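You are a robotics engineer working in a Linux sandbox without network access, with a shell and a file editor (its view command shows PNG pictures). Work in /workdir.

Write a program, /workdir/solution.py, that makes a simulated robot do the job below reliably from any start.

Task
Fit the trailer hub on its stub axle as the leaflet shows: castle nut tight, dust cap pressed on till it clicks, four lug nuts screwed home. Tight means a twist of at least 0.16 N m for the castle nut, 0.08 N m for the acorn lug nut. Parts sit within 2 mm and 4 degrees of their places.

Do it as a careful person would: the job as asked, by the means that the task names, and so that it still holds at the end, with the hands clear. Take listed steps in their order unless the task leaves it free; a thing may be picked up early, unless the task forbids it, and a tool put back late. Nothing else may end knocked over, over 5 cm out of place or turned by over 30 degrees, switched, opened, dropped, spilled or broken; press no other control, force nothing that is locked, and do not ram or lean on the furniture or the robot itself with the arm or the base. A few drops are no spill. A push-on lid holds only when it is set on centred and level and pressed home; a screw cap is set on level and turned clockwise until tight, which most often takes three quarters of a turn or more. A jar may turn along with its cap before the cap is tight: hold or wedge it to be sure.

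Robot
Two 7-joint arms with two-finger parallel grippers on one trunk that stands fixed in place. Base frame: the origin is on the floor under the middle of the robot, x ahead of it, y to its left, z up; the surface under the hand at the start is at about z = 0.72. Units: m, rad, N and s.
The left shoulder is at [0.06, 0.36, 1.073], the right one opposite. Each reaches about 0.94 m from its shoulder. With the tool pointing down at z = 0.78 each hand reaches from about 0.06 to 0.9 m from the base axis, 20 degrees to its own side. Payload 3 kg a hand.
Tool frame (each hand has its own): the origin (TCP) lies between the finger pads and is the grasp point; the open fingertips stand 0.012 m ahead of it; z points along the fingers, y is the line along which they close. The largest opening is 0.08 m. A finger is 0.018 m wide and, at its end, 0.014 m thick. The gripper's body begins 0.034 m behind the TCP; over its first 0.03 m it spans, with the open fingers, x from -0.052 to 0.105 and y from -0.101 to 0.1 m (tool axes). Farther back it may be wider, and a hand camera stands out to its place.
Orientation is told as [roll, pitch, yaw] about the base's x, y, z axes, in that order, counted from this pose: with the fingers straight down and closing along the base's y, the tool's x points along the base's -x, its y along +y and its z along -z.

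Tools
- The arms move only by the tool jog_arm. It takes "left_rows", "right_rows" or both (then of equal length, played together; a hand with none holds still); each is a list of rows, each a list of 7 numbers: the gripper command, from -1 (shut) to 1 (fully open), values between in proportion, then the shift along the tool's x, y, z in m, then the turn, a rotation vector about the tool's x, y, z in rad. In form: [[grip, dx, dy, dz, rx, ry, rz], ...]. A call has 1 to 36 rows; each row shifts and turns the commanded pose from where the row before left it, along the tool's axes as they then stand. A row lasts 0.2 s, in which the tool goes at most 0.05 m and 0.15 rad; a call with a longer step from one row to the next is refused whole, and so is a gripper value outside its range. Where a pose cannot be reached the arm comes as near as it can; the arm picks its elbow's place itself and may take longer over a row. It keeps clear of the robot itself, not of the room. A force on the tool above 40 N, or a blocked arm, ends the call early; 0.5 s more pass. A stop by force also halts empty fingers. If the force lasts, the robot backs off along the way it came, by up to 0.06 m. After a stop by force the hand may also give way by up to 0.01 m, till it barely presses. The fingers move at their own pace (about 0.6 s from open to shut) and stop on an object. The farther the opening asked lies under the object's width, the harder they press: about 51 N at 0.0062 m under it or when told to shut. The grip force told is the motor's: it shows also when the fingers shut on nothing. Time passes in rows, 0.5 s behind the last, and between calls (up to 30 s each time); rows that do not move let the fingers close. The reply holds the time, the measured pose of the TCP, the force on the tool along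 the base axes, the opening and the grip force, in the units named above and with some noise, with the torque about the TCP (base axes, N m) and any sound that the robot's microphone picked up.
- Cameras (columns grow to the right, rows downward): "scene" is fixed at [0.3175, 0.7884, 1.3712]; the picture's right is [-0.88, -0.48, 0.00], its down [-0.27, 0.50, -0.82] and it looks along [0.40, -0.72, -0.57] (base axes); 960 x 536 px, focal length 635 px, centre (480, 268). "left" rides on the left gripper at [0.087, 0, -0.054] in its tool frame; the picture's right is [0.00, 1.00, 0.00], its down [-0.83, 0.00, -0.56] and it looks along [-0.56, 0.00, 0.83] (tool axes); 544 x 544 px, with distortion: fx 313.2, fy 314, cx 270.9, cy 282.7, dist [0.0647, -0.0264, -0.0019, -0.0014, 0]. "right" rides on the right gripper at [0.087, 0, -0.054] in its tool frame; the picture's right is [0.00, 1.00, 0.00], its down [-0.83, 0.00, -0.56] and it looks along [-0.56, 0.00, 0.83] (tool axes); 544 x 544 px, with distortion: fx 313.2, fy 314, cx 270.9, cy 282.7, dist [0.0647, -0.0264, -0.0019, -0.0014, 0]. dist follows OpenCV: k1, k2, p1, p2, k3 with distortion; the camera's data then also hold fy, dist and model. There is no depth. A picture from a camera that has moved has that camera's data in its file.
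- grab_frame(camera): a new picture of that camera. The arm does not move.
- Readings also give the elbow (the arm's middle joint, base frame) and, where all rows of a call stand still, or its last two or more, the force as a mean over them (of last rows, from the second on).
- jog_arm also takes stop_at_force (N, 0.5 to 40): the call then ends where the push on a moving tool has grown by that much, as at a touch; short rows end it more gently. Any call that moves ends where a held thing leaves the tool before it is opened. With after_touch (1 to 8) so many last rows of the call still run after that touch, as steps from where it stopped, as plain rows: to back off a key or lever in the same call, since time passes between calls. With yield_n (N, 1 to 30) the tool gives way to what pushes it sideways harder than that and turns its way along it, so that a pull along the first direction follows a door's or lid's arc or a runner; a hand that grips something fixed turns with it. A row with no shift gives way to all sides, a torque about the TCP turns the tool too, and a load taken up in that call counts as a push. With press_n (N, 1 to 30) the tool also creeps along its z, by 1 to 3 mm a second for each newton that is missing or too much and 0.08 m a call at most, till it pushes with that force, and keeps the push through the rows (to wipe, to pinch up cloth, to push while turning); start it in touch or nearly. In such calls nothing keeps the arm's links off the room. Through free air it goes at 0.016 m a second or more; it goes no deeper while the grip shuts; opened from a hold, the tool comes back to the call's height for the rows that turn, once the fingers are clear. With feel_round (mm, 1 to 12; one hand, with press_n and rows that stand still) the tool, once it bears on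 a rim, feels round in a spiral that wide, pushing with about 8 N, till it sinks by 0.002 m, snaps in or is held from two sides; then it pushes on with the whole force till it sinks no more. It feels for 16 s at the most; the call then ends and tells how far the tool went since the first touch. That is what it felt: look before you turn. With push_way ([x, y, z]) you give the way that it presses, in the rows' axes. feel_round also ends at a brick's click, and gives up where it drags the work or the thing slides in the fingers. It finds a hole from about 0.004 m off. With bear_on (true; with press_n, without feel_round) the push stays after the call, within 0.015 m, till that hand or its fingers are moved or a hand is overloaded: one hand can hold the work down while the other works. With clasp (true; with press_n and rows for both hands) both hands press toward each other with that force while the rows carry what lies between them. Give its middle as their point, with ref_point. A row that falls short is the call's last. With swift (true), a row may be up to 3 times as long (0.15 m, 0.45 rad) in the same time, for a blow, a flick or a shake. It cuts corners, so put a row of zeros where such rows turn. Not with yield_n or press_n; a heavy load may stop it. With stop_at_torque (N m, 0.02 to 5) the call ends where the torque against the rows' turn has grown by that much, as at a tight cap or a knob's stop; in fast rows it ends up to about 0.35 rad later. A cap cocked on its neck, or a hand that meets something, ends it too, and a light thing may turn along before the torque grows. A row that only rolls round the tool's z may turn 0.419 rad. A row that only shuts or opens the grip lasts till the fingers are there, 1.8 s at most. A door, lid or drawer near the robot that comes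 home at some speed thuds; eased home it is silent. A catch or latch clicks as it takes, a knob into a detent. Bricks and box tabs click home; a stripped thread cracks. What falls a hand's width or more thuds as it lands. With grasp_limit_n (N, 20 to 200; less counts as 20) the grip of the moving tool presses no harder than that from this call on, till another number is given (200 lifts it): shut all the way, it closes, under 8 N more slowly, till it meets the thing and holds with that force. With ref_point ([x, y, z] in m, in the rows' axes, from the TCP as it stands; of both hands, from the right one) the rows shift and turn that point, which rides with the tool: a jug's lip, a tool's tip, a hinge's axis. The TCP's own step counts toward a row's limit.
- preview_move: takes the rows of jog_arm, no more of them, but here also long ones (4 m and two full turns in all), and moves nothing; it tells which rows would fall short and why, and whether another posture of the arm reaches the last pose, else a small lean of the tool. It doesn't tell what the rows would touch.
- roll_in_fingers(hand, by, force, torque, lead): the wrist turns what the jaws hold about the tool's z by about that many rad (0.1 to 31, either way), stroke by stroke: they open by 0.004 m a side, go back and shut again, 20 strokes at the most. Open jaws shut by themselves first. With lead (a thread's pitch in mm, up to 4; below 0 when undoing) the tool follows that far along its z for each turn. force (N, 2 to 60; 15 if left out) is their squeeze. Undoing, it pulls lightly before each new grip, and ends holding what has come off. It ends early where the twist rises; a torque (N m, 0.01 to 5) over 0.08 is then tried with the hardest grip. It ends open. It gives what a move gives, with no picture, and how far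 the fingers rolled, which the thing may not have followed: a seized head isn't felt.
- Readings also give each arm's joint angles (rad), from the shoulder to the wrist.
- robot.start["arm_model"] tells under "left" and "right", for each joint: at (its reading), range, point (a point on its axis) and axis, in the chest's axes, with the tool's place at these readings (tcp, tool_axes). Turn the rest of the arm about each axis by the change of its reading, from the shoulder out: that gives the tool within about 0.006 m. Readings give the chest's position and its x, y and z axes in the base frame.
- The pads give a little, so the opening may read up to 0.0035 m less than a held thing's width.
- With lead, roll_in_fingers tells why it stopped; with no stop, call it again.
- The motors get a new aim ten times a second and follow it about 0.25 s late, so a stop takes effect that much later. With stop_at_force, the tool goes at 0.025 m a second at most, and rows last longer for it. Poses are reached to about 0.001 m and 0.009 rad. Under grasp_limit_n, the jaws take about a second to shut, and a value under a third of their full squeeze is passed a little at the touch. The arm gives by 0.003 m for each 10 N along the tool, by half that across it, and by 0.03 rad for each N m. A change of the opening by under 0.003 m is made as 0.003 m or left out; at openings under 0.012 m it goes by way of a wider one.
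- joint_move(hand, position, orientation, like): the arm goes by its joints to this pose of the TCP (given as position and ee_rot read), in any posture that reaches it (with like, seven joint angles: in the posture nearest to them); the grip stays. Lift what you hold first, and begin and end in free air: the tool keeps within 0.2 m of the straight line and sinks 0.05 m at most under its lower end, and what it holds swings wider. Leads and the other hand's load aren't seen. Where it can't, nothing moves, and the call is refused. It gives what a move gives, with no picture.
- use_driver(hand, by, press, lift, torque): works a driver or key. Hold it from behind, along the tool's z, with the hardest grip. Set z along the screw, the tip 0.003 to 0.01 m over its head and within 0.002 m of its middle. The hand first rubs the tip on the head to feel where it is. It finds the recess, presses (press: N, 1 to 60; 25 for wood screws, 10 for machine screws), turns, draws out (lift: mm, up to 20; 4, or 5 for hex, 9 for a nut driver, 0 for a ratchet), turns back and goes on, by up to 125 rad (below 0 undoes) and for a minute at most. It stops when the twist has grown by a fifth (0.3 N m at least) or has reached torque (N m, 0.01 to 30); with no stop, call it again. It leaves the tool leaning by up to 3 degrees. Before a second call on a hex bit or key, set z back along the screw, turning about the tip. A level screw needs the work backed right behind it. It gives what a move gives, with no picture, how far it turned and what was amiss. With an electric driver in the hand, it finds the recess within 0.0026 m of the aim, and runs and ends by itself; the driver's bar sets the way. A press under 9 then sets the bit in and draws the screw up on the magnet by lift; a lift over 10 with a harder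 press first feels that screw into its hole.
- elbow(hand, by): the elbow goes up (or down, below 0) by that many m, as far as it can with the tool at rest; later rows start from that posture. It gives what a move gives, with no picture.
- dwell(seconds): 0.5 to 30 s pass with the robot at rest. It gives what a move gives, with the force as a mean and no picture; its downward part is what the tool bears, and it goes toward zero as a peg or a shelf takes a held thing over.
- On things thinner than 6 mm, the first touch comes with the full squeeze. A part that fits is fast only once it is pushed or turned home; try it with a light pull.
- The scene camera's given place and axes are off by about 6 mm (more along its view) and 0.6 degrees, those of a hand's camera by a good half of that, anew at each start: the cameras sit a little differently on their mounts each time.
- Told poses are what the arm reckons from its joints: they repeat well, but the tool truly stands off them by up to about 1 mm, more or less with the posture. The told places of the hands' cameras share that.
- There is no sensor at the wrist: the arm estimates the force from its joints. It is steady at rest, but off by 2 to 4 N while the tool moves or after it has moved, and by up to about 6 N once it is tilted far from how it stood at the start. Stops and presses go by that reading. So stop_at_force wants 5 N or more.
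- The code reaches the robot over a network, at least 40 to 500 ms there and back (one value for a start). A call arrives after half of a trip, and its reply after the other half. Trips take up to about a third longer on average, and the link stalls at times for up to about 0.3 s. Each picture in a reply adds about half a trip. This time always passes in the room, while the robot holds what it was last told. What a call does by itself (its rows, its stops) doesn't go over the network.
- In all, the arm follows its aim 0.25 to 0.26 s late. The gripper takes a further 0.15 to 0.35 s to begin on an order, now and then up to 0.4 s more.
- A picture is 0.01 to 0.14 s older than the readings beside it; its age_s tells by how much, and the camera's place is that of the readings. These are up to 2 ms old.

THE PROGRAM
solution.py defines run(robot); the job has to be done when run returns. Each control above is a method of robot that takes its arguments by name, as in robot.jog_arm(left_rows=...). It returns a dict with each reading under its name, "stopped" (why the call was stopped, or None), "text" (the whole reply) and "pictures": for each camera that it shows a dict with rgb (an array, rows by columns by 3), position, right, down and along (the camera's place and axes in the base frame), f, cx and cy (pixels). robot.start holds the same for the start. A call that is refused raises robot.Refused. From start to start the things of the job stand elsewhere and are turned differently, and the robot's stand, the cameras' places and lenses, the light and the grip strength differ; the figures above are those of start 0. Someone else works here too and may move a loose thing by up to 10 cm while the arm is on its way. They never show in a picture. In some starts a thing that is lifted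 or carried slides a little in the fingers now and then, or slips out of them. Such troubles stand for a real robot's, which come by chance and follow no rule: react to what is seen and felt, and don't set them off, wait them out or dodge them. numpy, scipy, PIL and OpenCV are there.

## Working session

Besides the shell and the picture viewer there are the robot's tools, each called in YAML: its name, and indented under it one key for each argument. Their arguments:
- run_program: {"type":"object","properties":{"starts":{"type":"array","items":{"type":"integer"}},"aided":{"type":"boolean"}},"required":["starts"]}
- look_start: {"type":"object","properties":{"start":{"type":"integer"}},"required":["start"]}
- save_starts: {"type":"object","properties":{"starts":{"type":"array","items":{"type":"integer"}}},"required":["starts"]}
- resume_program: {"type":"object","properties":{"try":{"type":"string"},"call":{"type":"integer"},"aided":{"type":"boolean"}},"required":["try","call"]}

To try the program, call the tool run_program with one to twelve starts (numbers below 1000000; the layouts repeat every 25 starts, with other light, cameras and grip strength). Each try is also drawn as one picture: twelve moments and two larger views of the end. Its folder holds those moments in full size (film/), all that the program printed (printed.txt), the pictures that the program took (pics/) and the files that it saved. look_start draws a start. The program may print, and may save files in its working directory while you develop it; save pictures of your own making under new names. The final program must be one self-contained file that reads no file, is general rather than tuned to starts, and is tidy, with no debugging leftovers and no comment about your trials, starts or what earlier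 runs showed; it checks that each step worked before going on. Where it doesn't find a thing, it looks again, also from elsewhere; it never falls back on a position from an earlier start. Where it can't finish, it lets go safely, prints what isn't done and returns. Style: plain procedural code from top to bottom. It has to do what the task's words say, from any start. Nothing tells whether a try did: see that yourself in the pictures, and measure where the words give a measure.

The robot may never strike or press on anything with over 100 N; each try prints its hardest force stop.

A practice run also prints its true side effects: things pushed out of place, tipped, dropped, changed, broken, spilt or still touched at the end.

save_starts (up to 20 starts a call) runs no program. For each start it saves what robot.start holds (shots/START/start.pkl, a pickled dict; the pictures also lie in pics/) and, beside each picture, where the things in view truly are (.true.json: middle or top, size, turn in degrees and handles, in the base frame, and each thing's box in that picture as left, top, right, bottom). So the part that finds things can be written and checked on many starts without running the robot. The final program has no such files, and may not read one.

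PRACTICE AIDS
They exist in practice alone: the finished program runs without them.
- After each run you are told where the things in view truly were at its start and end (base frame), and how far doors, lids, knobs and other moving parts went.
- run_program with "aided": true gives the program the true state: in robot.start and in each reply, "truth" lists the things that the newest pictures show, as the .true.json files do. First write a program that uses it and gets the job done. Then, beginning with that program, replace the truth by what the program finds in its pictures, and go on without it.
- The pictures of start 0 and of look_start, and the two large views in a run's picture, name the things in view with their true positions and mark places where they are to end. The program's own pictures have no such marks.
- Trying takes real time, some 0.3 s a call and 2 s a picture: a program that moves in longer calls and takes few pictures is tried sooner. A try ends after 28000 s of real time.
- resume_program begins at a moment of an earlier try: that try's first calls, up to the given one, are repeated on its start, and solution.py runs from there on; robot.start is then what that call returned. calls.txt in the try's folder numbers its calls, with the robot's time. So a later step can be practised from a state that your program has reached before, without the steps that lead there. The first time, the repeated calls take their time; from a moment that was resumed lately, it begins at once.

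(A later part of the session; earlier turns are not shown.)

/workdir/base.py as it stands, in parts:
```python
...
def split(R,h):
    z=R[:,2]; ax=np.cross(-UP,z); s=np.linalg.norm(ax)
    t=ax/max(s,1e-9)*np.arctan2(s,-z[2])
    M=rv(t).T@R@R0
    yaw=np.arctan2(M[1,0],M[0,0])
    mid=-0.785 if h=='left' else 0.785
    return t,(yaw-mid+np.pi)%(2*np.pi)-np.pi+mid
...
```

run_program:
  starts: [162,164,165,166,167,168,169,170]
  aided: true

```text
start 162: the program ran to its end; ended at 1168 s after 773 calls; force stops 0; side effects: none; picture: runs/036_start162/film.png
truly, at the start (base frame, m): grease seal middle [0.66, 0.285, 0.743], turned -90.0 degrees; taper bearing middle [0.66, 0.365, 0.747], turned -90.0 degrees; taper bearing middle [0.66, -0.045, 0.747], turned -90.0 degrees; alloy trailer hub middle [0.752, 0.419, 0.77], turned 91.0 degrees; spindle washer middle [0.66, -0.125, 0.741], turned -90.0 degrees; castle nut middle [0.79, -0.052, 0.739], turned -21.0 degrees; dust cap middle [0.603, -0.239, 0.747], turned 106.0 degrees; acorn lug nut middle [0.675, 0.006, 0.742], turned 167.0 degrees; acorn lug nut middle [0.723, -0.064, 0.742], turned -178.0 degrees; acorn lug nut middle [0.603, 0.059, 0.742], turned 125.0 degrees; acorn lug nut middle [0.778, -0.288, 0.731], turned 78.0 degrees; stub axle middle [0.765, 0.12, 0.795], turned -90.0 degrees
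truly, at the end (base frame, m): alloy trailer hub middle [0.765, 0.12, 0.801], turned 94.0 degrees; castle nut middle [0.702, 0.048, 0.749], turned -20.0 degrees; dust cap middle [0.603, -0.239, 0.747], turned 106.0 degrees; acorn lug nut middle [0.675, 0.006, 0.742], turned 167.0 degrees; acorn lug nut middle [0.719, -0.068, 0.742], turned -167.0 degrees; acorn lug nut middle [0.603, 0.059, 0.742], turned 125.0 degrees; acorn lug nut middle [0.778, -0.288, 0.731], turned 78.0 degrees
seal 300 ok; inner 342 ok; hub 388 ok; outer 544 ok; washer 881 ok; castle 1161 FAILED; Not done: castle nut, dust cap, lug nut, lug nut, lug nut, lug nut
calls 773 clock 1167.6 real 1620

start 164: the program ran to its end; ended at 838 s after 486 calls; force stops 0; side effects: axle inner on the floor; picture: runs/036_start164/film.png
truly, at the start (base frame, m): grease seal middle [0.66, 0.185, 0.743], turned -90.0 degrees; taper bearing middle [0.66, 0.265, 0.747], turned -90.0 degrees; taper bearing middle [0.66, -0.145, 0.747], turned -90.0 degrees; alloy trailer hub middle [0.821, 0.276, 0.77], turned 135.0 degrees; spindle washer middle [0.66, -0.225, 0.741], turned -90.0 degrees; castle nut middle [0.623, -0.344, 0.739], turned 43.0 degrees; dust cap middle [0.884, -0.202, 0.75], turned -167.0 degrees; acorn lug nut middle [0.568, 0.013, 0.73], turned 24.0 degrees; acorn lug nut middle [0.827, -0.279, 0.742], turned -90.0 degrees; acorn lug nut middle [0.647, -0.014, 0.742], turned -171.0 degrees; acorn lug nut middle [0.572, -0.069, 0.731], turned -180.0 degrees; stub axle middle [0.765, 0.02, 0.795], turned -90.0 degrees; trailer hub board middle [0.755, 0.02, 0.734], turned -90.0 degrees
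truly, at the end (base frame, m): grease seal middle [0.765, 0.021, 0.765], turned -15.0 degrees; alloy trailer hub middle [0.821, 0.276, 0.77], turned 135.0 degrees; dust cap middle [0.884, -0.202, 0.75], turned -167.0 degrees; acorn lug nut middle [0.827, -0.279, 0.742], turned -90.0 degrees
seal 206 ok; inner 802 FAILED; Not done: inner bearing, hub, outer bearing, washer, castle nut, dust cap, lug nut, lug nut, lug nut, lug nut
calls 486 clock 838.3 real 1190

start 165: the program ran to its end; ended at 1196 s after 770 calls; force stops 0; side effects: none; picture: runs/036_start165/film.png
truly, at the start (base frame, m): grease seal middle [0.66, 0.285, 0.743], turned -90.0 degrees; taper bearing middle [0.66, 0.365, 0.747], turned -90.0 degrees; taper bearing middle [0.66, -0.045, 0.747], turned -90.0 degrees; alloy trailer hub middle [0.854, 0.33, 0.77], turned -11.0 degrees; spindle washer middle [0.66, -0.125, 0.741], turned -90.0 degrees; castle nut middle [0.609, -0.263, 0.733], turned 103.0 degrees; dust cap middle [0.627, 0.095, 0.75], turned 13.0 degrees; acorn lug nut middle [0.621, 0.172, 0.742], turned -90.0 degrees; acorn lug nut middle [0.768, -0.159, 0.742], turned 88.0 degrees; acorn lug nut middle [0.592, -0.137, 0.742], turned 136.0 degrees; acorn lug nut middle [0.622, -0.212, 0.742], turned 7.0 degrees; stub axle middle [0.765, 0.12, 0.795], turned -90.0 degrees; trailer hub board middle [0.755, 0.12, 0.734], turned -90.0 degrees
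truly, at the end (base frame, m): alloy trailer hub middle [0.765, 0.12, 0.801], turned 1.0 degrees; dust cap middle [0.765, 0.12, 0.85], turned 37.0 degrees; acorn lug nut middle [0.598, 0.119, 0.742], turned 10.0 degrees; acorn lug nut middle [0.768, -0.159, 0.742], turned 88.0 degrees; acorn lug nut middle [0.729, 0.156, 0.817], turned 33.0 degrees; acorn lug nut middle [0.622, -0.212, 0.742], turned 7.0 degrees; stub axle middle [0.765, 0.121, 0.795], turned -90.0 degrees; trailer hub board middle [0.755, 0.12, 0.734], turned -90.0 degrees; trailer hub leaflet middle [1.072, 0.023, 0.853], turned -87.0 degrees
seal 240 ok; inner 282 ok; hub 332 ok; outer 530 ok; washer 666 ok; castle 1014 ok; dust 1069 ok; screw_home(job, arm, angle, height)
                           ~~~~~~~~~~^^^^^^^^^^^^^^^^^^^^^^^^^
  File "solution.py", line 1931, in screw_home
    def screw_home(*a): raise RuntimeError('first nut is on')
                        ^^^^^^^^^^^^^^^^^^^^^^^^^^^^^^^^^^^^^
RuntimeError: first nut is on

calls 770 clock 1196.2 real 1898

start 166: the program ran to its end; ended at 1280 s after 839 calls; force stops 0; side effects: none; picture: runs/036_start166/film.png
truly, at the start (base frame, m): grease seal middle [0.66, 0.285, 0.743], turned -90.0 degrees; taper bearing middle [0.66, 0.365, 0.747], turned -90.0 degrees; taper bearing middle [0.66, -0.045, 0.747], turned -90.0 degrees; alloy trailer hub middle [0.786, 0.431, 0.77], turned 61.0 degrees; spindle washer middle [0.66, -0.125, 0.741], turned -90.0 degrees; castle nut middle [0.837, -0.197, 0.739], turned 51.0 degrees; dust cap middle [0.589, -0.058, 0.75], turned -102.0 degrees; acorn lug nut middle [0.631, 0.156, 0.742], turned 49.0 degrees; acorn lug nut middle [0.627, 0.01, 0.742], turned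 28.0 degrees; acorn lug nut middle [0.896, 0.251, 0.742], turned -50.0 degrees; acorn lug nut middle [0.766, 0.004, 0.742], turned -87.0 degrees; stub axle middle [0.765, 0.12, 0.795], turned -90.0 degrees
truly, at the end (base frame, m): alloy trailer hub middle [0.766, 0.119, 0.801], turned 91.0 degrees; dust cap middle [0.766, 0.119, 0.85], turned 151.0 degrees; acorn lug nut middle [0.729, 0.154, 0.817], turned 33.0 degrees; acorn lug nut middle [0.627, 0.009, 0.742], turned 28.0 degrees; acorn lug nut middle [0.833, 0.231, 0.742], turned 54.0 degrees; acorn lug nut middle [0.766, 0.004, 0.742], turned -87.0 degrees; stub axle middle [0.765, 0.119, 0.795], turned -90.0 degrees; trailer hub board middle [0.755, 0.12, 0.734], turned -90.0 degrees; trailer hub leaflet middle [1.074, 0.079, 0.853], turned -81.0 degrees
seal 279 ok; inner 320 ok; hub 421 ok; outer 525 ok; washer 619 ok; castle 924 ok; dust 1101 ok; screw_home(job, arm, angle, height)
                           ~~~~~~~~~~^^^^^^^^^^^^^^^^^^^^^^^^^
  File "solution.py", line 1931, in screw_home
    def screw_home(*a): raise RuntimeError('first nut is on')
                        ^^^^^^^^^^^^^^^^^^^^^^^^^^^^^^^^^^^^^
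RuntimeError: first nut is on

calls 839 clock 1279.5 real 2042

start 167: the program ran to its end; ended at 1112 s after 755 calls; force stops 0; side effects: none; picture: runs/036_start167/film.png
truly, at the start (base frame, m): grease seal middle [0.66, 0.335, 0.743], turned -90.0 degrees; taper bearing middle [0.66, 0.415, 0.747], turned -90.0 degrees; taper bearing middle [0.66, 0.005, 0.747], turned -90.0 degrees; alloy trailer hub middle [0.835, 0.41, 0.77], turned 73.0 degrees; spindle washer middle [0.66, -0.075, 0.741], turned -90.0 degrees; castle nut middle [0.82, -0.095, 0.739], turned 91.0 degrees; dust cap middle [0.605, 0.162, 0.75], turned -24.0 degrees; acorn lug nut middle [0.641, 0.082, 0.742], turned 176.0 degrees; acorn lug nut middle [0.744, -0.211, 0.731], turned -41.0 degrees; acorn lug nut middle [0.872, -0.118, 0.742], turned -151.0 degrees; acorn lug nut middle [0.88, 0.204, 0.742], turned -26.0 degrees; stub axle middle [0.765, 0.17, 0.795], turned -90.0 degrees
truly, at the end (base frame, m): taper bearing middle [0.765, 0.17, 0.835], turned 34.0 degrees; alloy trailer hub middle [0.765, 0.17, 0.801], turned 90.0 degrees; spindle washer middle [0.644, 0.094, 0.748], turned 112.0 degrees; castle nut middle [0.82, -0.095, 0.739], turned 91.0 degrees; acorn lug nut middle [0.744, -0.211, 0.731], turned -41.0 degrees; acorn lug nut middle [0.872, -0.118, 0.742], turned -151.0 degrees; acorn lug nut middle [0.791, 0.019, 0.742], turned -59.0 degrees
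seal 317 ok; inner 405 ok; hub 508 ok; outer 595 ok; washer 1083 FAILED; Not done: washer, castle nut, dust cap, lug nut, lug nut, lug nut, lug nut
calls 755 clock 1111.5 real 1543

start 168: the program ran to its end; ended at 1353 s after 833 calls; force stops 0; side effects: none; picture: runs/036_start168/film.png
truly, at the start (base frame, m): grease seal middle [0.66, 0.185, 0.743], turned -90.0 degrees; taper bearing middle [0.66, 0.265, 0.747], turned -90.0 degrees; taper bearing middle [0.66, -0.145, 0.747], turned -90.0 degrees; alloy trailer hub middle [0.786, 0.266, 0.77], turned 14.0 degrees; spindle washer middle [0.66, -0.225, 0.741], turned -90.0 degrees; castle nut middle [0.723, -0.326, 0.739], turned -135.0 degrees; dust cap middle [0.577, -0.201, 0.748], turned -12.0 degrees; acorn lug nut middle [0.897, -0.157, 0.742], turned 60.0 degrees; acorn lug nut middle [0.627, 0.063, 0.742], turned 41.0 degrees; acorn lug nut middle [0.874, -0.089, 0.742], turned -132.0 degrees; acorn lug nut middle [0.595, -0.008, 0.742], turned -175.0 degrees; stub axle middle [0.765, 0.02, 0.795], turned -90.0 degrees
truly, at the end (base frame, m): taper bearing middle [0.765, 0.02, 0.836], turned 42.0 degrees; alloy trailer hub middle [0.765, 0.02, 0.802], turned 0.0 degrees; castle nut middle [0.723, -0.326, 0.739], turned -135.0 degrees; dust cap middle [0.577, -0.202, 0.748], turned -12.0 degrees; acorn lug nut middle [0.627, 0.063, 0.742], turned 41.0 degrees
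seal 360 ok; inner 543 ok; hub 655 ok; outer 933 ok; washer 1319 FAILED; Not done: washer, castle nut, dust cap, lug nut, lug nut, lug nut, lug nut
calls 833 clock 1353.3 real 1828

start 169: the program ran to its end; ended at 1204 s after 818 calls; force stops 0; side effects: none; picture: runs/036_start169/film.png
truly, at the start (base frame, m): grease seal middle [0.66, 0.285, 0.743], turned -90.0 degrees; taper bearing middle [0.66, 0.365, 0.747], turned -90.0 degrees; taper bearing middle [0.66, -0.045, 0.747], turned -90.0 degrees; alloy trailer hub middle [0.782, 0.305, 0.77], turned -4.0 degrees; spindle washer middle [0.66, -0.125, 0.741], turned -90.0 degrees; castle nut middle [0.575, -0.065, 0.735], turned -69.0 degrees; dust cap middle [0.835, -0.254, 0.747], turned 42.0 degrees; acorn lug nut middle [0.818, -0.086, 0.742], turned -172.0 degrees; acorn lug nut middle [0.602, 0.094, 0.742], turned 112.0 degrees; acorn lug nut middle [0.588, -0.183, 0.742], turned 1.0 degrees; acorn lug nut middle [0.754, -0.26, 0.731], turned 125.0 degrees; stub axle middle [0.765, 0.12, 0.795], turned -90.0 degrees; trailer hub board middle [0.755, 0.12, 0.734], turned -90.0 degrees
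truly, at the end (base frame, m): alloy trailer hub middle [0.765, 0.119, 0.801], turned 91.0 degrees; dust cap middle [0.765, 0.119, 0.85], turned 179.0 degrees; acorn lug nut middle [0.818, -0.086, 0.742], turned -172.0 degrees; acorn lug nut middle [0.602, 0.094, 0.742], turned 112.0 degrees; acorn lug nut middle [0.588, -0.183, 0.742], turned 1.0 degrees; acorn lug nut middle [0.729, 0.155, 0.817], turned 33.0 degrees; stub axle middle [0.765, 0.119, 0.795], turned -90.0 degrees; trailer hub board middle [0.755, 0.12, 0.734], turned -90.0 degrees; trailer hub leaflet middle [1.077, 0.076, 0.853], turned -97.0 degrees
seal 294 ok; inner 386 ok; hub 429 ok; outer 702 ok; washer 801 ok; castle 1006 ok; dust 1150 ok; screw_home(job, arm, angle, height)
                           ~~~~~~~~~~^^^^^^^^^^^^^^^^^^^^^^^^^
  File "solution.py", line 1931, in screw_home
    def screw_home(*a): raise RuntimeError('first nut is on')
                        ^^^^^^^^^^^^^^^^^^^^^^^^^^^^^^^^^^^^^
RuntimeError: first nut is on

calls 818 clock 1204.3 real 1832

start 170: the program ran to its end; ended at 688 s after 453 calls; force stops 0; side effects: none; picture: runs/036_start170/film.png
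truly, at the start (base frame, m): grease seal middle [0.66, 0.285, 0.743], turned -90.0 degrees; taper bearing middle [0.66, 0.365, 0.747], turned -90.0 degrees; taper bearing middle [0.66, -0.045, 0.747], turned -90.0 degrees; alloy trailer hub middle [0.805, 0.429, 0.77], turned 112.0 degrees; spindle washer middle [0.66, -0.125, 0.741], turned -90.0 degrees; castle nut middle [0.735, -0.061, 0.739], turned -71.0 degrees; dust cap middle [0.696, -0.215, 0.75], turned -5.0 degrees; acorn lug nut middle [0.65, 0.118, 0.742], turned 53.0 degrees; acorn lug nut middle [0.842, -0.236, 0.742], turned -179.0 degrees; acorn lug nut middle [0.885, -0.042, 0.742], turned -81.0 degrees; acorn lug nut middle [0.765, -0.115, 0.742], turned 162.0 degrees; stub axle middle [0.765, 0.12, 0.795], turned -90.0 degrees; trailer hub board middle [0.755, 0.12, 0.734], turned -90.0 degrees
truly, at the end (base frame, m): taper bearing middle [0.765, 0.12, 0.776], turned -30.0 degrees; taper bearing middle [0.66, -0.045, 0.747], turned -90.0 degrees; alloy trailer hub middle [0.747, 0.329, 0.774], turned -166.0 degrees; spindle washer middle [0.66, -0.125, 0.741], turned -90.0 degrees; castle nut middle [0.735, -0.061, 0.739], turned -71.0 degrees; dust cap middle [0.696, -0.215, 0.75], turned -5.0 degrees; acorn lug nut middle [0.842, -0.236, 0.742], turned -179.0 degrees; acorn lug nut middle [0.765, -0.115, 0.742], turned 162.0 degrees
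seal 259 ok; inner 300 ok; hub 682 FAILED; Not done: hub, outer bearing, washer, castle nut, dust cap, lug nut, lug nut, lug nut, lug nut
calls 453 clock 687.8 real 971
```

```bash
cd /workdir; for r in runs/036*; do echo $(basename $r); grep -h "DROPPED" $r/ev.txt | sed 's/  */ /g' | awk '{c=$1; $1=$2=$3=""; print c,$0}' | python -c "
import sys,re
o=[]
for l in sys.stdin:
    m=re.match(r'(\d+)\s+(\D+)\d+ of \d+ \((.*?)\) TRUE (?:d\((.*?)\) y\S+ (t\d+))?',l)
    if not m or not m[4]: o.append(l.strip()); continue
    a=[float(x) for x in m[3].split(',')]; d=[float(x) for x in m[4].split(',')]
    o.append('%s %s from z%.0f r%.0f -> %s %s'%(m[1],m[2].split()[0],a[2],(a[0]**2+a[1]**2)**.5,','.join('%.0f'%(x+y) for x,y in zip(a,d)),m[5]))
print('   '+' | '.join(o))"; grep -c "centre_seal L" $r/ev.txt; done
```

```text
036_start162
   150 seal from z146 r52 -> -70,40,13 t0 | 289 outer from z155 r0 -> -5,-174,14 t155 | 387 washer from z147 r1 -> 136,-278,11 t30 | 601 castle from z49 r118 -> -63,-72,17 t0
0
036_start164
   151 inner from z144 r1 -> -105,-165,15 t180
0
036_start165
   129 seal from z143 r1 -> 0,0,33 t0 | 238 outer from z151 r26 -> -107,-145,15 t23 | 363 washer from z100 r133 -> -65,-154,1 t0 | 478 castle from z147 r21 -> -65,-20,17 t0 | 706 lug from z105 r56 -> -167,-1,10 t90
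0
036_start166
   136 seal from z54 r104 -> -130,91,3 t0 | 244 hub from z126 r91 -> 11,149,38 t0 | 313 outer from z127 r89 -> -113,-70,7 t180 | 382 washer from z113 r99 -> -59,-136,1 t0 | 473 castle from z138 r67 -> -120,-58,7 t180 | 631 dust from z159 r55 -> -161,-42,18 t180 | 747 lug from z56 r141 -> 68,111,10 t90
0
036_start167
   136 seal from z145 r1 -> -38,23,23 t25 | 229 inner from z74 r107 -> -58,139,7 t0 | 296 hub from z129 r88 -> 43,153,38 t0 | 363 outer from z65 r156 -> -120,-125,7 t180 | 462 washer from z149 r1 -> -121,-76,16 t55
0
036_start168
   160 seal from z87 r79 -> -60,92,10 t17 | 253 inner from z143 r0 -> -72,15,17 t144 | 365 hub from z202 r0 -> -1,73,55 t55 | 434 outer from z150 r26 -> 0,0,44 t0 | 607 washer from z46 r143 -> -107,-156,11 t34
0
036_start169
   149 seal from z146 r52 -> -63,38,13 t0 | 222 inner from z136 r67 -> -46,108,7 t0 | 322 outer from z155 r1 -> -171,-41,18 t138 | 510 washer from z58 r178 -> -94,-217,6 t13 | 583 castle from z101 r72 -> -85,-51,13 t19 | 720 dust from z112 r90 -> -113,42,18 t0
0
036_start170
   208 hub from z203 r1 -> -18,209,42 t122
0
```

```bash
cd /workdir; f(){ grep -v " way \|lacking\|> inspect\|< inspect\|> search\|< search\|> recover\|< recover\|< carry_out\| stop " runs/036_start$1/ev.txt | awk -v pat="DROPPED $2" '$0~pat{p=1} p' | head -$3 | sed 's/  */ /g' | cut -c1-170; }; echo 162; f 162 castle 12; echo 167; f 167 washer 14; echo 168; f 168 washer 10;  echo 170; f 170 hub 12
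```

```text
162
601 915s DROPPED castle nut 5 of 10 (-117.8,-11.0,49.0) TRUE d(54.8,-61.0,-32.0) y-20 t0
601 915s < set_down = False 
617 939s found castle nut(-63.3,-71.5,17.5) tilt0 dir153 TRUE d(0.3,-0.5,-0.5) y-20 t0
617 939s > carry_out plan[castle nut (-63.3,-71.5,17.5) L m=True c=0.50]
626 956s close castle nut fit[(-63.3,-71.2,16.9) tilt0 dir21 sh0.32 sc563] 3 views TRUE d(0.3,-0.8,0.1) y-20 t0
626 956s > carry_out plan[castle nut (-63.6,-71.2,17.5) L m=True c=0.50]
626 956s > pick_up L castle nut(-63.6,-71.2,17.5) tilt0 dir21 TRUE d(0.6,-0.8,-0.5) y-20 t0 [grasp[(-63.6,-71.2,23.5) pitch0 o46 c0.50] x6]
631 963s < pick_up = False 
631 963s > carry_out plan[castle nut (-63.6,-71.2,17.5) L m=True c=0.43]
640 974s close castle nut fit[(-63.2,-71.3,16.9) tilt0 dir87 sh0.28 sc420] 3 views TRUE d(0.2,-0.7,0.1) y-20 t0
640 974s > carry_out plan[castle nut (-63.3,-71.3,17.5) L m=True c=0.43]
640 974s > pick_up L castle nut(-63.3,-71.3,17.5) tilt0 dir87 TRUE d(0.3,-0.7,-0.5) y-20 t0 [grasp[(-63.3,-71.3,23.5) pitch0 o46 c0.43] x6]
167
462 666s DROPPED washer 9 of 12 (-0.6,0.4,149.0) TRUE d(-120.4,-76.4,-133.0) y112 t55
462 666s < bring_over L (0.0,0.0,139.5) 0.0000 = False 
462 666s < put_on_axle = False 
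476 679s > bring_home washer
482 689s upright washer fit[(0.3,0.2,109.6) tilt2 dir90 sh0.25 sc144] yaw2 2 views TRUE d(-121.3,-76.2,-93.6) y112 t55
488 696s upright washer fit[(-0.7,-0.0,109.9) tilt1 dir-160 sh0.22 sc238] yaw0 4 views TRUE d(-120.3,-76.0,-93.9) y112 t55
488 696s < is_seated washer = False 
488 696s > push_down L washer -1.5708
492 706s < push_down = None 
498 711s upright washer fit[(1.0,1.3,110.4) tilt4 dir90 sh0.29 sc184] yaw-1 2 views TRUE d(-122.0,-77.3,-94.4) y112 t55
504 718s upright washer fit[(-0.3,-0.4,109.8) tilt2 dir164 sh0.22 sc222] yaw-1 4 views TRUE d(-120.7,-75.6,-93.8) y112 t55
504 718s < is_seated washer = False 
504 718s > push_down L washer 0.0000
508 727s < push_down = None 
168
607 969s DROPPED washer 3 of 10 (-112.6,-88.5,46.2) TRUE d(5.6,-67.5,-35.2) y-94 t34
607 969s < set_down = False 
831 1319s < fetch = False cpu122
831 1319s < fit_on_axle = False cpu122
170
208 334s DROPPED hub 12 of 14 (-0.6,0.2,202.6) TRUE d(-17.4,208.8,-160.6) y-166 t122
208 334s < bring_over L (0.0,0.0,176.0) 0.0000 = False 
208 334s < put_on_axle = False 
222 351s > bring_home hub
228 372s upright hub fit[(-0.1,-0.1,71.3) tilt2 dir-55 sh0.01 sc-381] yaw73 2 views TRUE d(-17.9,209.1,-29.3) y-166 t122
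234 382s upright hub fit[(0.1,-0.2,68.5) tilt1 dir-66 sh-0.01 sc-898] yaw41 4 views TRUE d(-18.1,209.2,-26.5) y-166 t122
234 382s < is_seated hub = False 
234 382s > push_down L hub -1.5708
238 391s < push_down = None 
244 397s upright hub fit[(-0.2,0.2,68.8) tilt0 dir-53 sh-0.00 sc-427] yaw43 2 views TRUE d(-17.8,208.8,-26.8) y-166 t122
250 403s upright hub fit[(0.2,-0.0,69.2) tilt1 dir-51 sh0.01 sc-815] yaw67 4 views TRUE d(-18.2,209.0,-27.2) y-166 t122
250 403s < is_seated hub = False 
```

```bash
cd /workdir; ls; wc -l src/*.py; cat mk.sh; cat lg.sh; cat exp/main.py; cat exp/drop_only.py
```

```text
__pycache__
base.py
corr30.pkl
dev.py
ds.py
ed.py
exp
full.py
full_old.py
geo.py
lay.py
lg.sh
mk.sh
mont.py
odd.py
pics
recal.pkl
runs
sheet.py
shots
sight.pkl
solution.py
src
src_bak_025
src_bak_1650
start0
t1.py
t10.py
t11.py
t12.py
t13.py
t14.py
t15.py
t16.py
t17.py
t18.py
t19.py
t2.py
t20.py
t21.py
t22.py
t23.py
t24.py
t25.py
t26.py
t27.py
t28.py
t29.py
t3.py
t30.py
t31.py
t32.py
t33.py
t34.py
t4.py
t5.py
t6.py
t7.py
t8.py
t9.py
t_a.txt
tune.py
v
vw.py
   65 src/a_head.py
  136 src/b_motion.py
  157 src/c_plan.py
  162 src/d_camera.py
   83 src/e_shapes.py
  102 src/f_fit.py
  142 src/g_find.py
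  118 src/h_things.py
  372 src/i_grasp.py
  212 src/j_mount.py
  153 src/k_lugs.py
   65 src/l_run.py
 1767 total
#!/bin/bash
# mk.sh EXPERIMENT : solution.py = src + dev + experiment
cd /workdir; cat src/*.py > full.py; cat full.py dev.py $1 > solution.py; python -c "import ast;ast.parse(open('solution.py').read())"; wc -l full.py
#!/bin/bash
# lg.sh RUN FROM TO
grep -v '^#' runs/$1/log.txt | awk -v a=$2 -v b=$3 '$1>=a && $1<=b' | grep -v 'preview_move\|grab_frame' | sed 's/ q\[[^]]*\]//; s/jog_arm //; s/stopped in row \([0-9]*\) ([a-z]* hand): /ROW\1 /; s/; the commanded pose.*//; s/the force on the tool changed by as much as was asked/touch/; s/grasp_limit_n/lim/; s/stop_at_//; s/, /,/g' | cut -c1-${4:-220}
# ---- dev harness round the real program
import functools as _ft, traceback as _tb, copy as _copy
EV=SimpleNamespace(f=None,depth=0,job=None,n=0,At=None)
LIMIT=2000
def ev(*a):
    global LIMIT
    if _time.time()-DEV.t0>LIMIT: LIMIT=1e9; raise RuntimeError('time limit')
    line=f"{DEV.calls} {int(DEV.clock)}s "+'  '*EV.depth+' '.join(str(x) for x in a); EV.f.write(line+'\n'); dlog(line)
def mm(p): return '('+','.join('%.1f'%(x*1000) for x in p)+')'
def pstr(pose):
    z=pose[1][:,2]; return mm(pose[0])+' tilt%.0f dir%.0f'%(np.degrees(np.arccos(np.clip(z[2],-1,1))),np.degrees(np.arctan2(z[1],z[0])))
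def tr(kind,place,arm=None):
    if not DEV.truth or EV.At is None: return ''
    t=true({'inner bearing':'bearing','outer bearing':'bearing','hub':'alloy'}.get(kind,kind.split()[0]),place+EV.At)
    if t and arm: return f" TRUE in hand {mm((np.array(t['centre'])-EV.At-arm.place)@arm.axes)} t{t['tilt']:.0f}"
    return f" TRUE d{mm(np.array(t['centre'])-EV.At-place)} y{t['yaw']:.0f} t{t['tilt']:.0f}" if t else ' TRUE -'
def desc(x):
    if isinstance(x,SimpleNamespace):
        if hasattr(x,'todo'): return ''
        if hasattr(x,'robot'): return x.name[0].upper()
        if hasattr(x,'options'): return f"plan[{x.thing.kind} {mm(x.thing.pose[0])} {x.arm.name[0].upper()} m={getattr(x,'mounting',None)} c={x.cost:.2f}]"
        if hasattr(x,'share'): return f"fit[{pstr(x.pose)} sh{x.share:.2f} sc{x.score:.0f}]"
        if hasattr(x,'solids'): return f"{x.kind}{pstr(x.pose)}"+tr(x.kind,x.pose[0])
        if hasattr(x,'opening'): return f"grasp[{mm(x.pose[0])} pitch{np.degrees(np.arcsin(x.pose[1][2,0])):.0f} o{x.opening*1000:.0f} c{x.cost:.2f}]"
        return '.'
    if isinstance(x,np.ndarray): return mm(x) if x.shape==(3,) else '#'
    if isinstance(x,(list,tuple)): return '['+(desc(x[0]) if len(x)!=2 and len(x) else ' '.join(desc(y) for y in x))+(f' x{len(x)}' if len(x)>2 else '')+']'
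    if isinstance(x,(float,np.floating)): return '%.4f'%x
    return str(x)[:20]
def wrap(name,enter=True):
    f=globals()[name]
    @_ft.wraps(f)
    def g(*a,**k):
        args=' '.join(desc(x) for x in a)
        if enter: ev('>',name,args)
        EV.depth+=1; t=_time.process_time()
        try: r=f(*a,**k)
        finally: EV.depth-=1
        t=_time.process_time()-t
        ev('<',name,'' if enter else args,'=',desc(r),f'cpu{t:.0f}' if t>3 else ''); return r
    globals()[name]=g
for _n in 'search inspect pick_up set_down recover fetch carry_out clear_behind_axle put_on_axle tighten_castle_nut press_cap_home bring_home look_on_spindle turn_over fit_on_axle set_nut_on_stud screw_home turn_hub push_down centre_seal'.split(): wrap(_n)
for _n in 'is_seated calibrate bring_over lower_onto lowest_height look_at_stud reach_stud run_down_nut tighten_nut'.split(): wrap(_n,False)
_refine=refine; LAST=[]
def refine(*a,**k):
    r=_refine(*a,**k); LAST.append(r); return r
_see_held=see_held
def see_held(arm):
    LAST.clear(); before=arm.held.pose; r=_see_held(arm); b=max(LAST,key=lambda f:f.score); p=in_hand(arm,b.pose)
    ev('see_held',arm.held.kind,r,'was',mm(before[0]),'up%.0f'%np.degrees(upright_pitch(before[1][:,2])),'fit',mm(p[0]),'up%.0f'%np.degrees(upright_pitch(p[1][:,2])),'sh',' '.join('%.2f'%f.share for f in LAST),'sc%.0f'%b.score,'w%.1f'%(arm.width*1000),tr(arm.held.kind,arm.place+arm.axes@arm.held.pose[0],arm) if arm.held else ''); return r
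INSP=[None]; _inspect=inspect
def inspect(job,arm,thing):
    INSP[0]=thing.pose; return _inspect(job,arm,thing)
_best_fit=best_fit
def best_fit(kind,views,poses,rounds=0):
    r=_best_fit(kind,views,poses,rounds)
    if rounds>1: ev('close',kind,desc(r),len(views),'views',tr(kind,r.pose[0]))
    return r
_fit_upright=fit_upright
def fit_upright(kind,views,place,heights):
    r=_fit_upright(kind,views,place,heights); ev('upright',kind,desc(r),'yaw%.0f'%np.degrees(np.arctan2(r.pose[1][1,0],r.pose[1][0,0])),len(views),'views',tr(kind,r.pose[0])); return r
_recognise=recognise
def recognise(job,views,tiles):
    n=len(job.loose); _recognise(job,views,tiles)
    for t in job.loose[n:]: ev('found',desc(t))
    ev('lacking',[k for k in PARTS if lacking(job,k)],len(views),'views')
_follow=follow
def follow(arm,poses,openings=None,**o):
    r=_follow(arm,poses,openings,**o)
    h=[l for l in arm.text.split('\n') if 'heard' in l]
    if not r or h: ev('stop',arm.name[0],mm(arm.place),'goal',mm(poses[-1][0]),'F',arm.force,'w%.1f'%(arm.width*1000),str(arm.stopped)[:60],h or '')
    return r
_true_up=true_up
def true_up(arm,share):
    EV.errs.append(mm(arm.place-arm.aim[0])); _true_up(arm,share)
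EV.errs=[]; _lower_onto=lower_onto
def lower_onto(arm,*a):
    EV.errs=[]; r=_lower_onto(arm,*a); ev('steer',*EV.errs[-4:],'end',mm(arm.place+arm.axes@arm.held.pose[0])); return r
_can_follow=can_follow
def can_follow(arm,poses):
    r=_can_follow(arm,poses)
    if not r: ev('cannot',arm.name[0],mm(poses[-1][0]))
    return r
_free_way=free_way
def free_way(job,arm,goal,*a,**k):
    w=_free_way(job,arm,goal,*a,**k)
    if arm.held and w: ev('way',' '.join('%.0f'%(p[0][2]*1000) for p in w))
    if not w: ev('noway',arm.name[0],mm(goal[0]))
    return w
_snap=snap
def snap(arm):
    v=_snap(arm); EV.n+=1; ev('snap',EV.n,arm.name[0],mm(arm.place)) if VERBOSE else None
    if EV.At is None and DEV.truth:
        t=true('stub',np.zeros(3))
        if t: EV.At=np.array([*t['centre'][:2],BOARD_HEIGHT])
    _pickle.dump(dict(jpg=cv2.imencode('.jpg',v.rgb,[1,95])[1],pic={k:x for k,x in v.picture.items() if k not in('rgb','filled')},mount=arm.mount,origin=arm.origin,tool=(arm.place,arm.axes,arm.width),truth=DEV.truth,call=DEV.calls,held=arm.held,At=EV.At),open('views/%04d.pkl'%DEV.calls,'wb'))
    return v
VERBOSE=False
_search=search; EV.searches=0; MAX_SEARCHES=3
def search(job,near=None,views=()):
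    EV.searches+=near is None
    if EV.searches>MAX_SEARCHES: raise RuntimeError('too many searches')
    return _search(job,near,views)
def checkpoint(job,tag):
    job.left.robot.dwell(seconds=0.5); r=job.left.robot; job.left.robot=job.right.robot=None
    _pickle.dump((job,EV.At),open('ck_%d.pkl'%DEV.calls,'wb')); job.left.robot=job.right.robot=r; ev('CHECKPOINT',tag)
_fit_on_axle=fit_on_axle
def fit_on_axle(job,kind):
    checkpoint(job,kind); r=_fit_on_axle(job,kind); print(kind.split()[0],int(DEV.clock),'ok' if r else 'FAILED',end='; '); return r
_fit_lug_nuts=fit_lug_nuts
def fit_lug_nuts(job):
    checkpoint(job,'lugs'); return _fit_lug_nuts(job)
_run=run; RESUME=None
def run(robot):
    robot=Spy(robot); EV.f=open('ev.txt','w',buffering=1); _os.makedirs('views',exist_ok=True)
    try:
        if RESUME:
            job,EV.At=_pickle.load(open(RESUME,'rb')); job.left.robot=job.right.robot=robot
            print('done' if do_steps(job) else 'NOT DONE',job.todo)
        else: _run(robot)
    except Exception: print(_tb.format_exc()[-300:]); ev(_tb.format_exc())
    print('calls',DEV.calls,'clock',DEV.clock,'real',int(_time.time()-DEV.t0))
MAX_SEARCHES=6; LIMIT=5000
DROPS={}; RNG=None; _carry=carry_through
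def carry_through(arm,poses):
    global RNG
    RNG=RNG or np.random.default_rng(int(abs(arm.robot.start['left_position'][0])*1e4)); k=arm.held.kind
    if len(poses)>7 and DROPS.get(k,0)<(4 if k=='lug nut' else 1) and RNG.random()<0.7 and (k!='lug nut' or len(EV.job.fitted)==7):
        DROPS[k]=DROPS.get(k,0)+1; n=int(len(poses)*RNG.random()**0.7); o=arm.opening; P=(poses+poses[-1:]*3)[:n+3]
        follow(arm,P,[o]*max(n-1,0)+[arm.width+10*MM]*(len(P)-max(n-1,0))); set_fingers(arm,o); robot=arm.robot; robot.grab_frame(camera='scene'); snap(arm)
        ev('DROPPED',k,n,'of',len(poses),mm(arm.place),tr(k,arm.place)); return False
    return _carry(arm,poses)
_make_job=make_job
def make_job(robot):
    EV.job=_make_job(robot); return EV.job
def screw_home(*a): raise RuntimeError('first nut is on')
```

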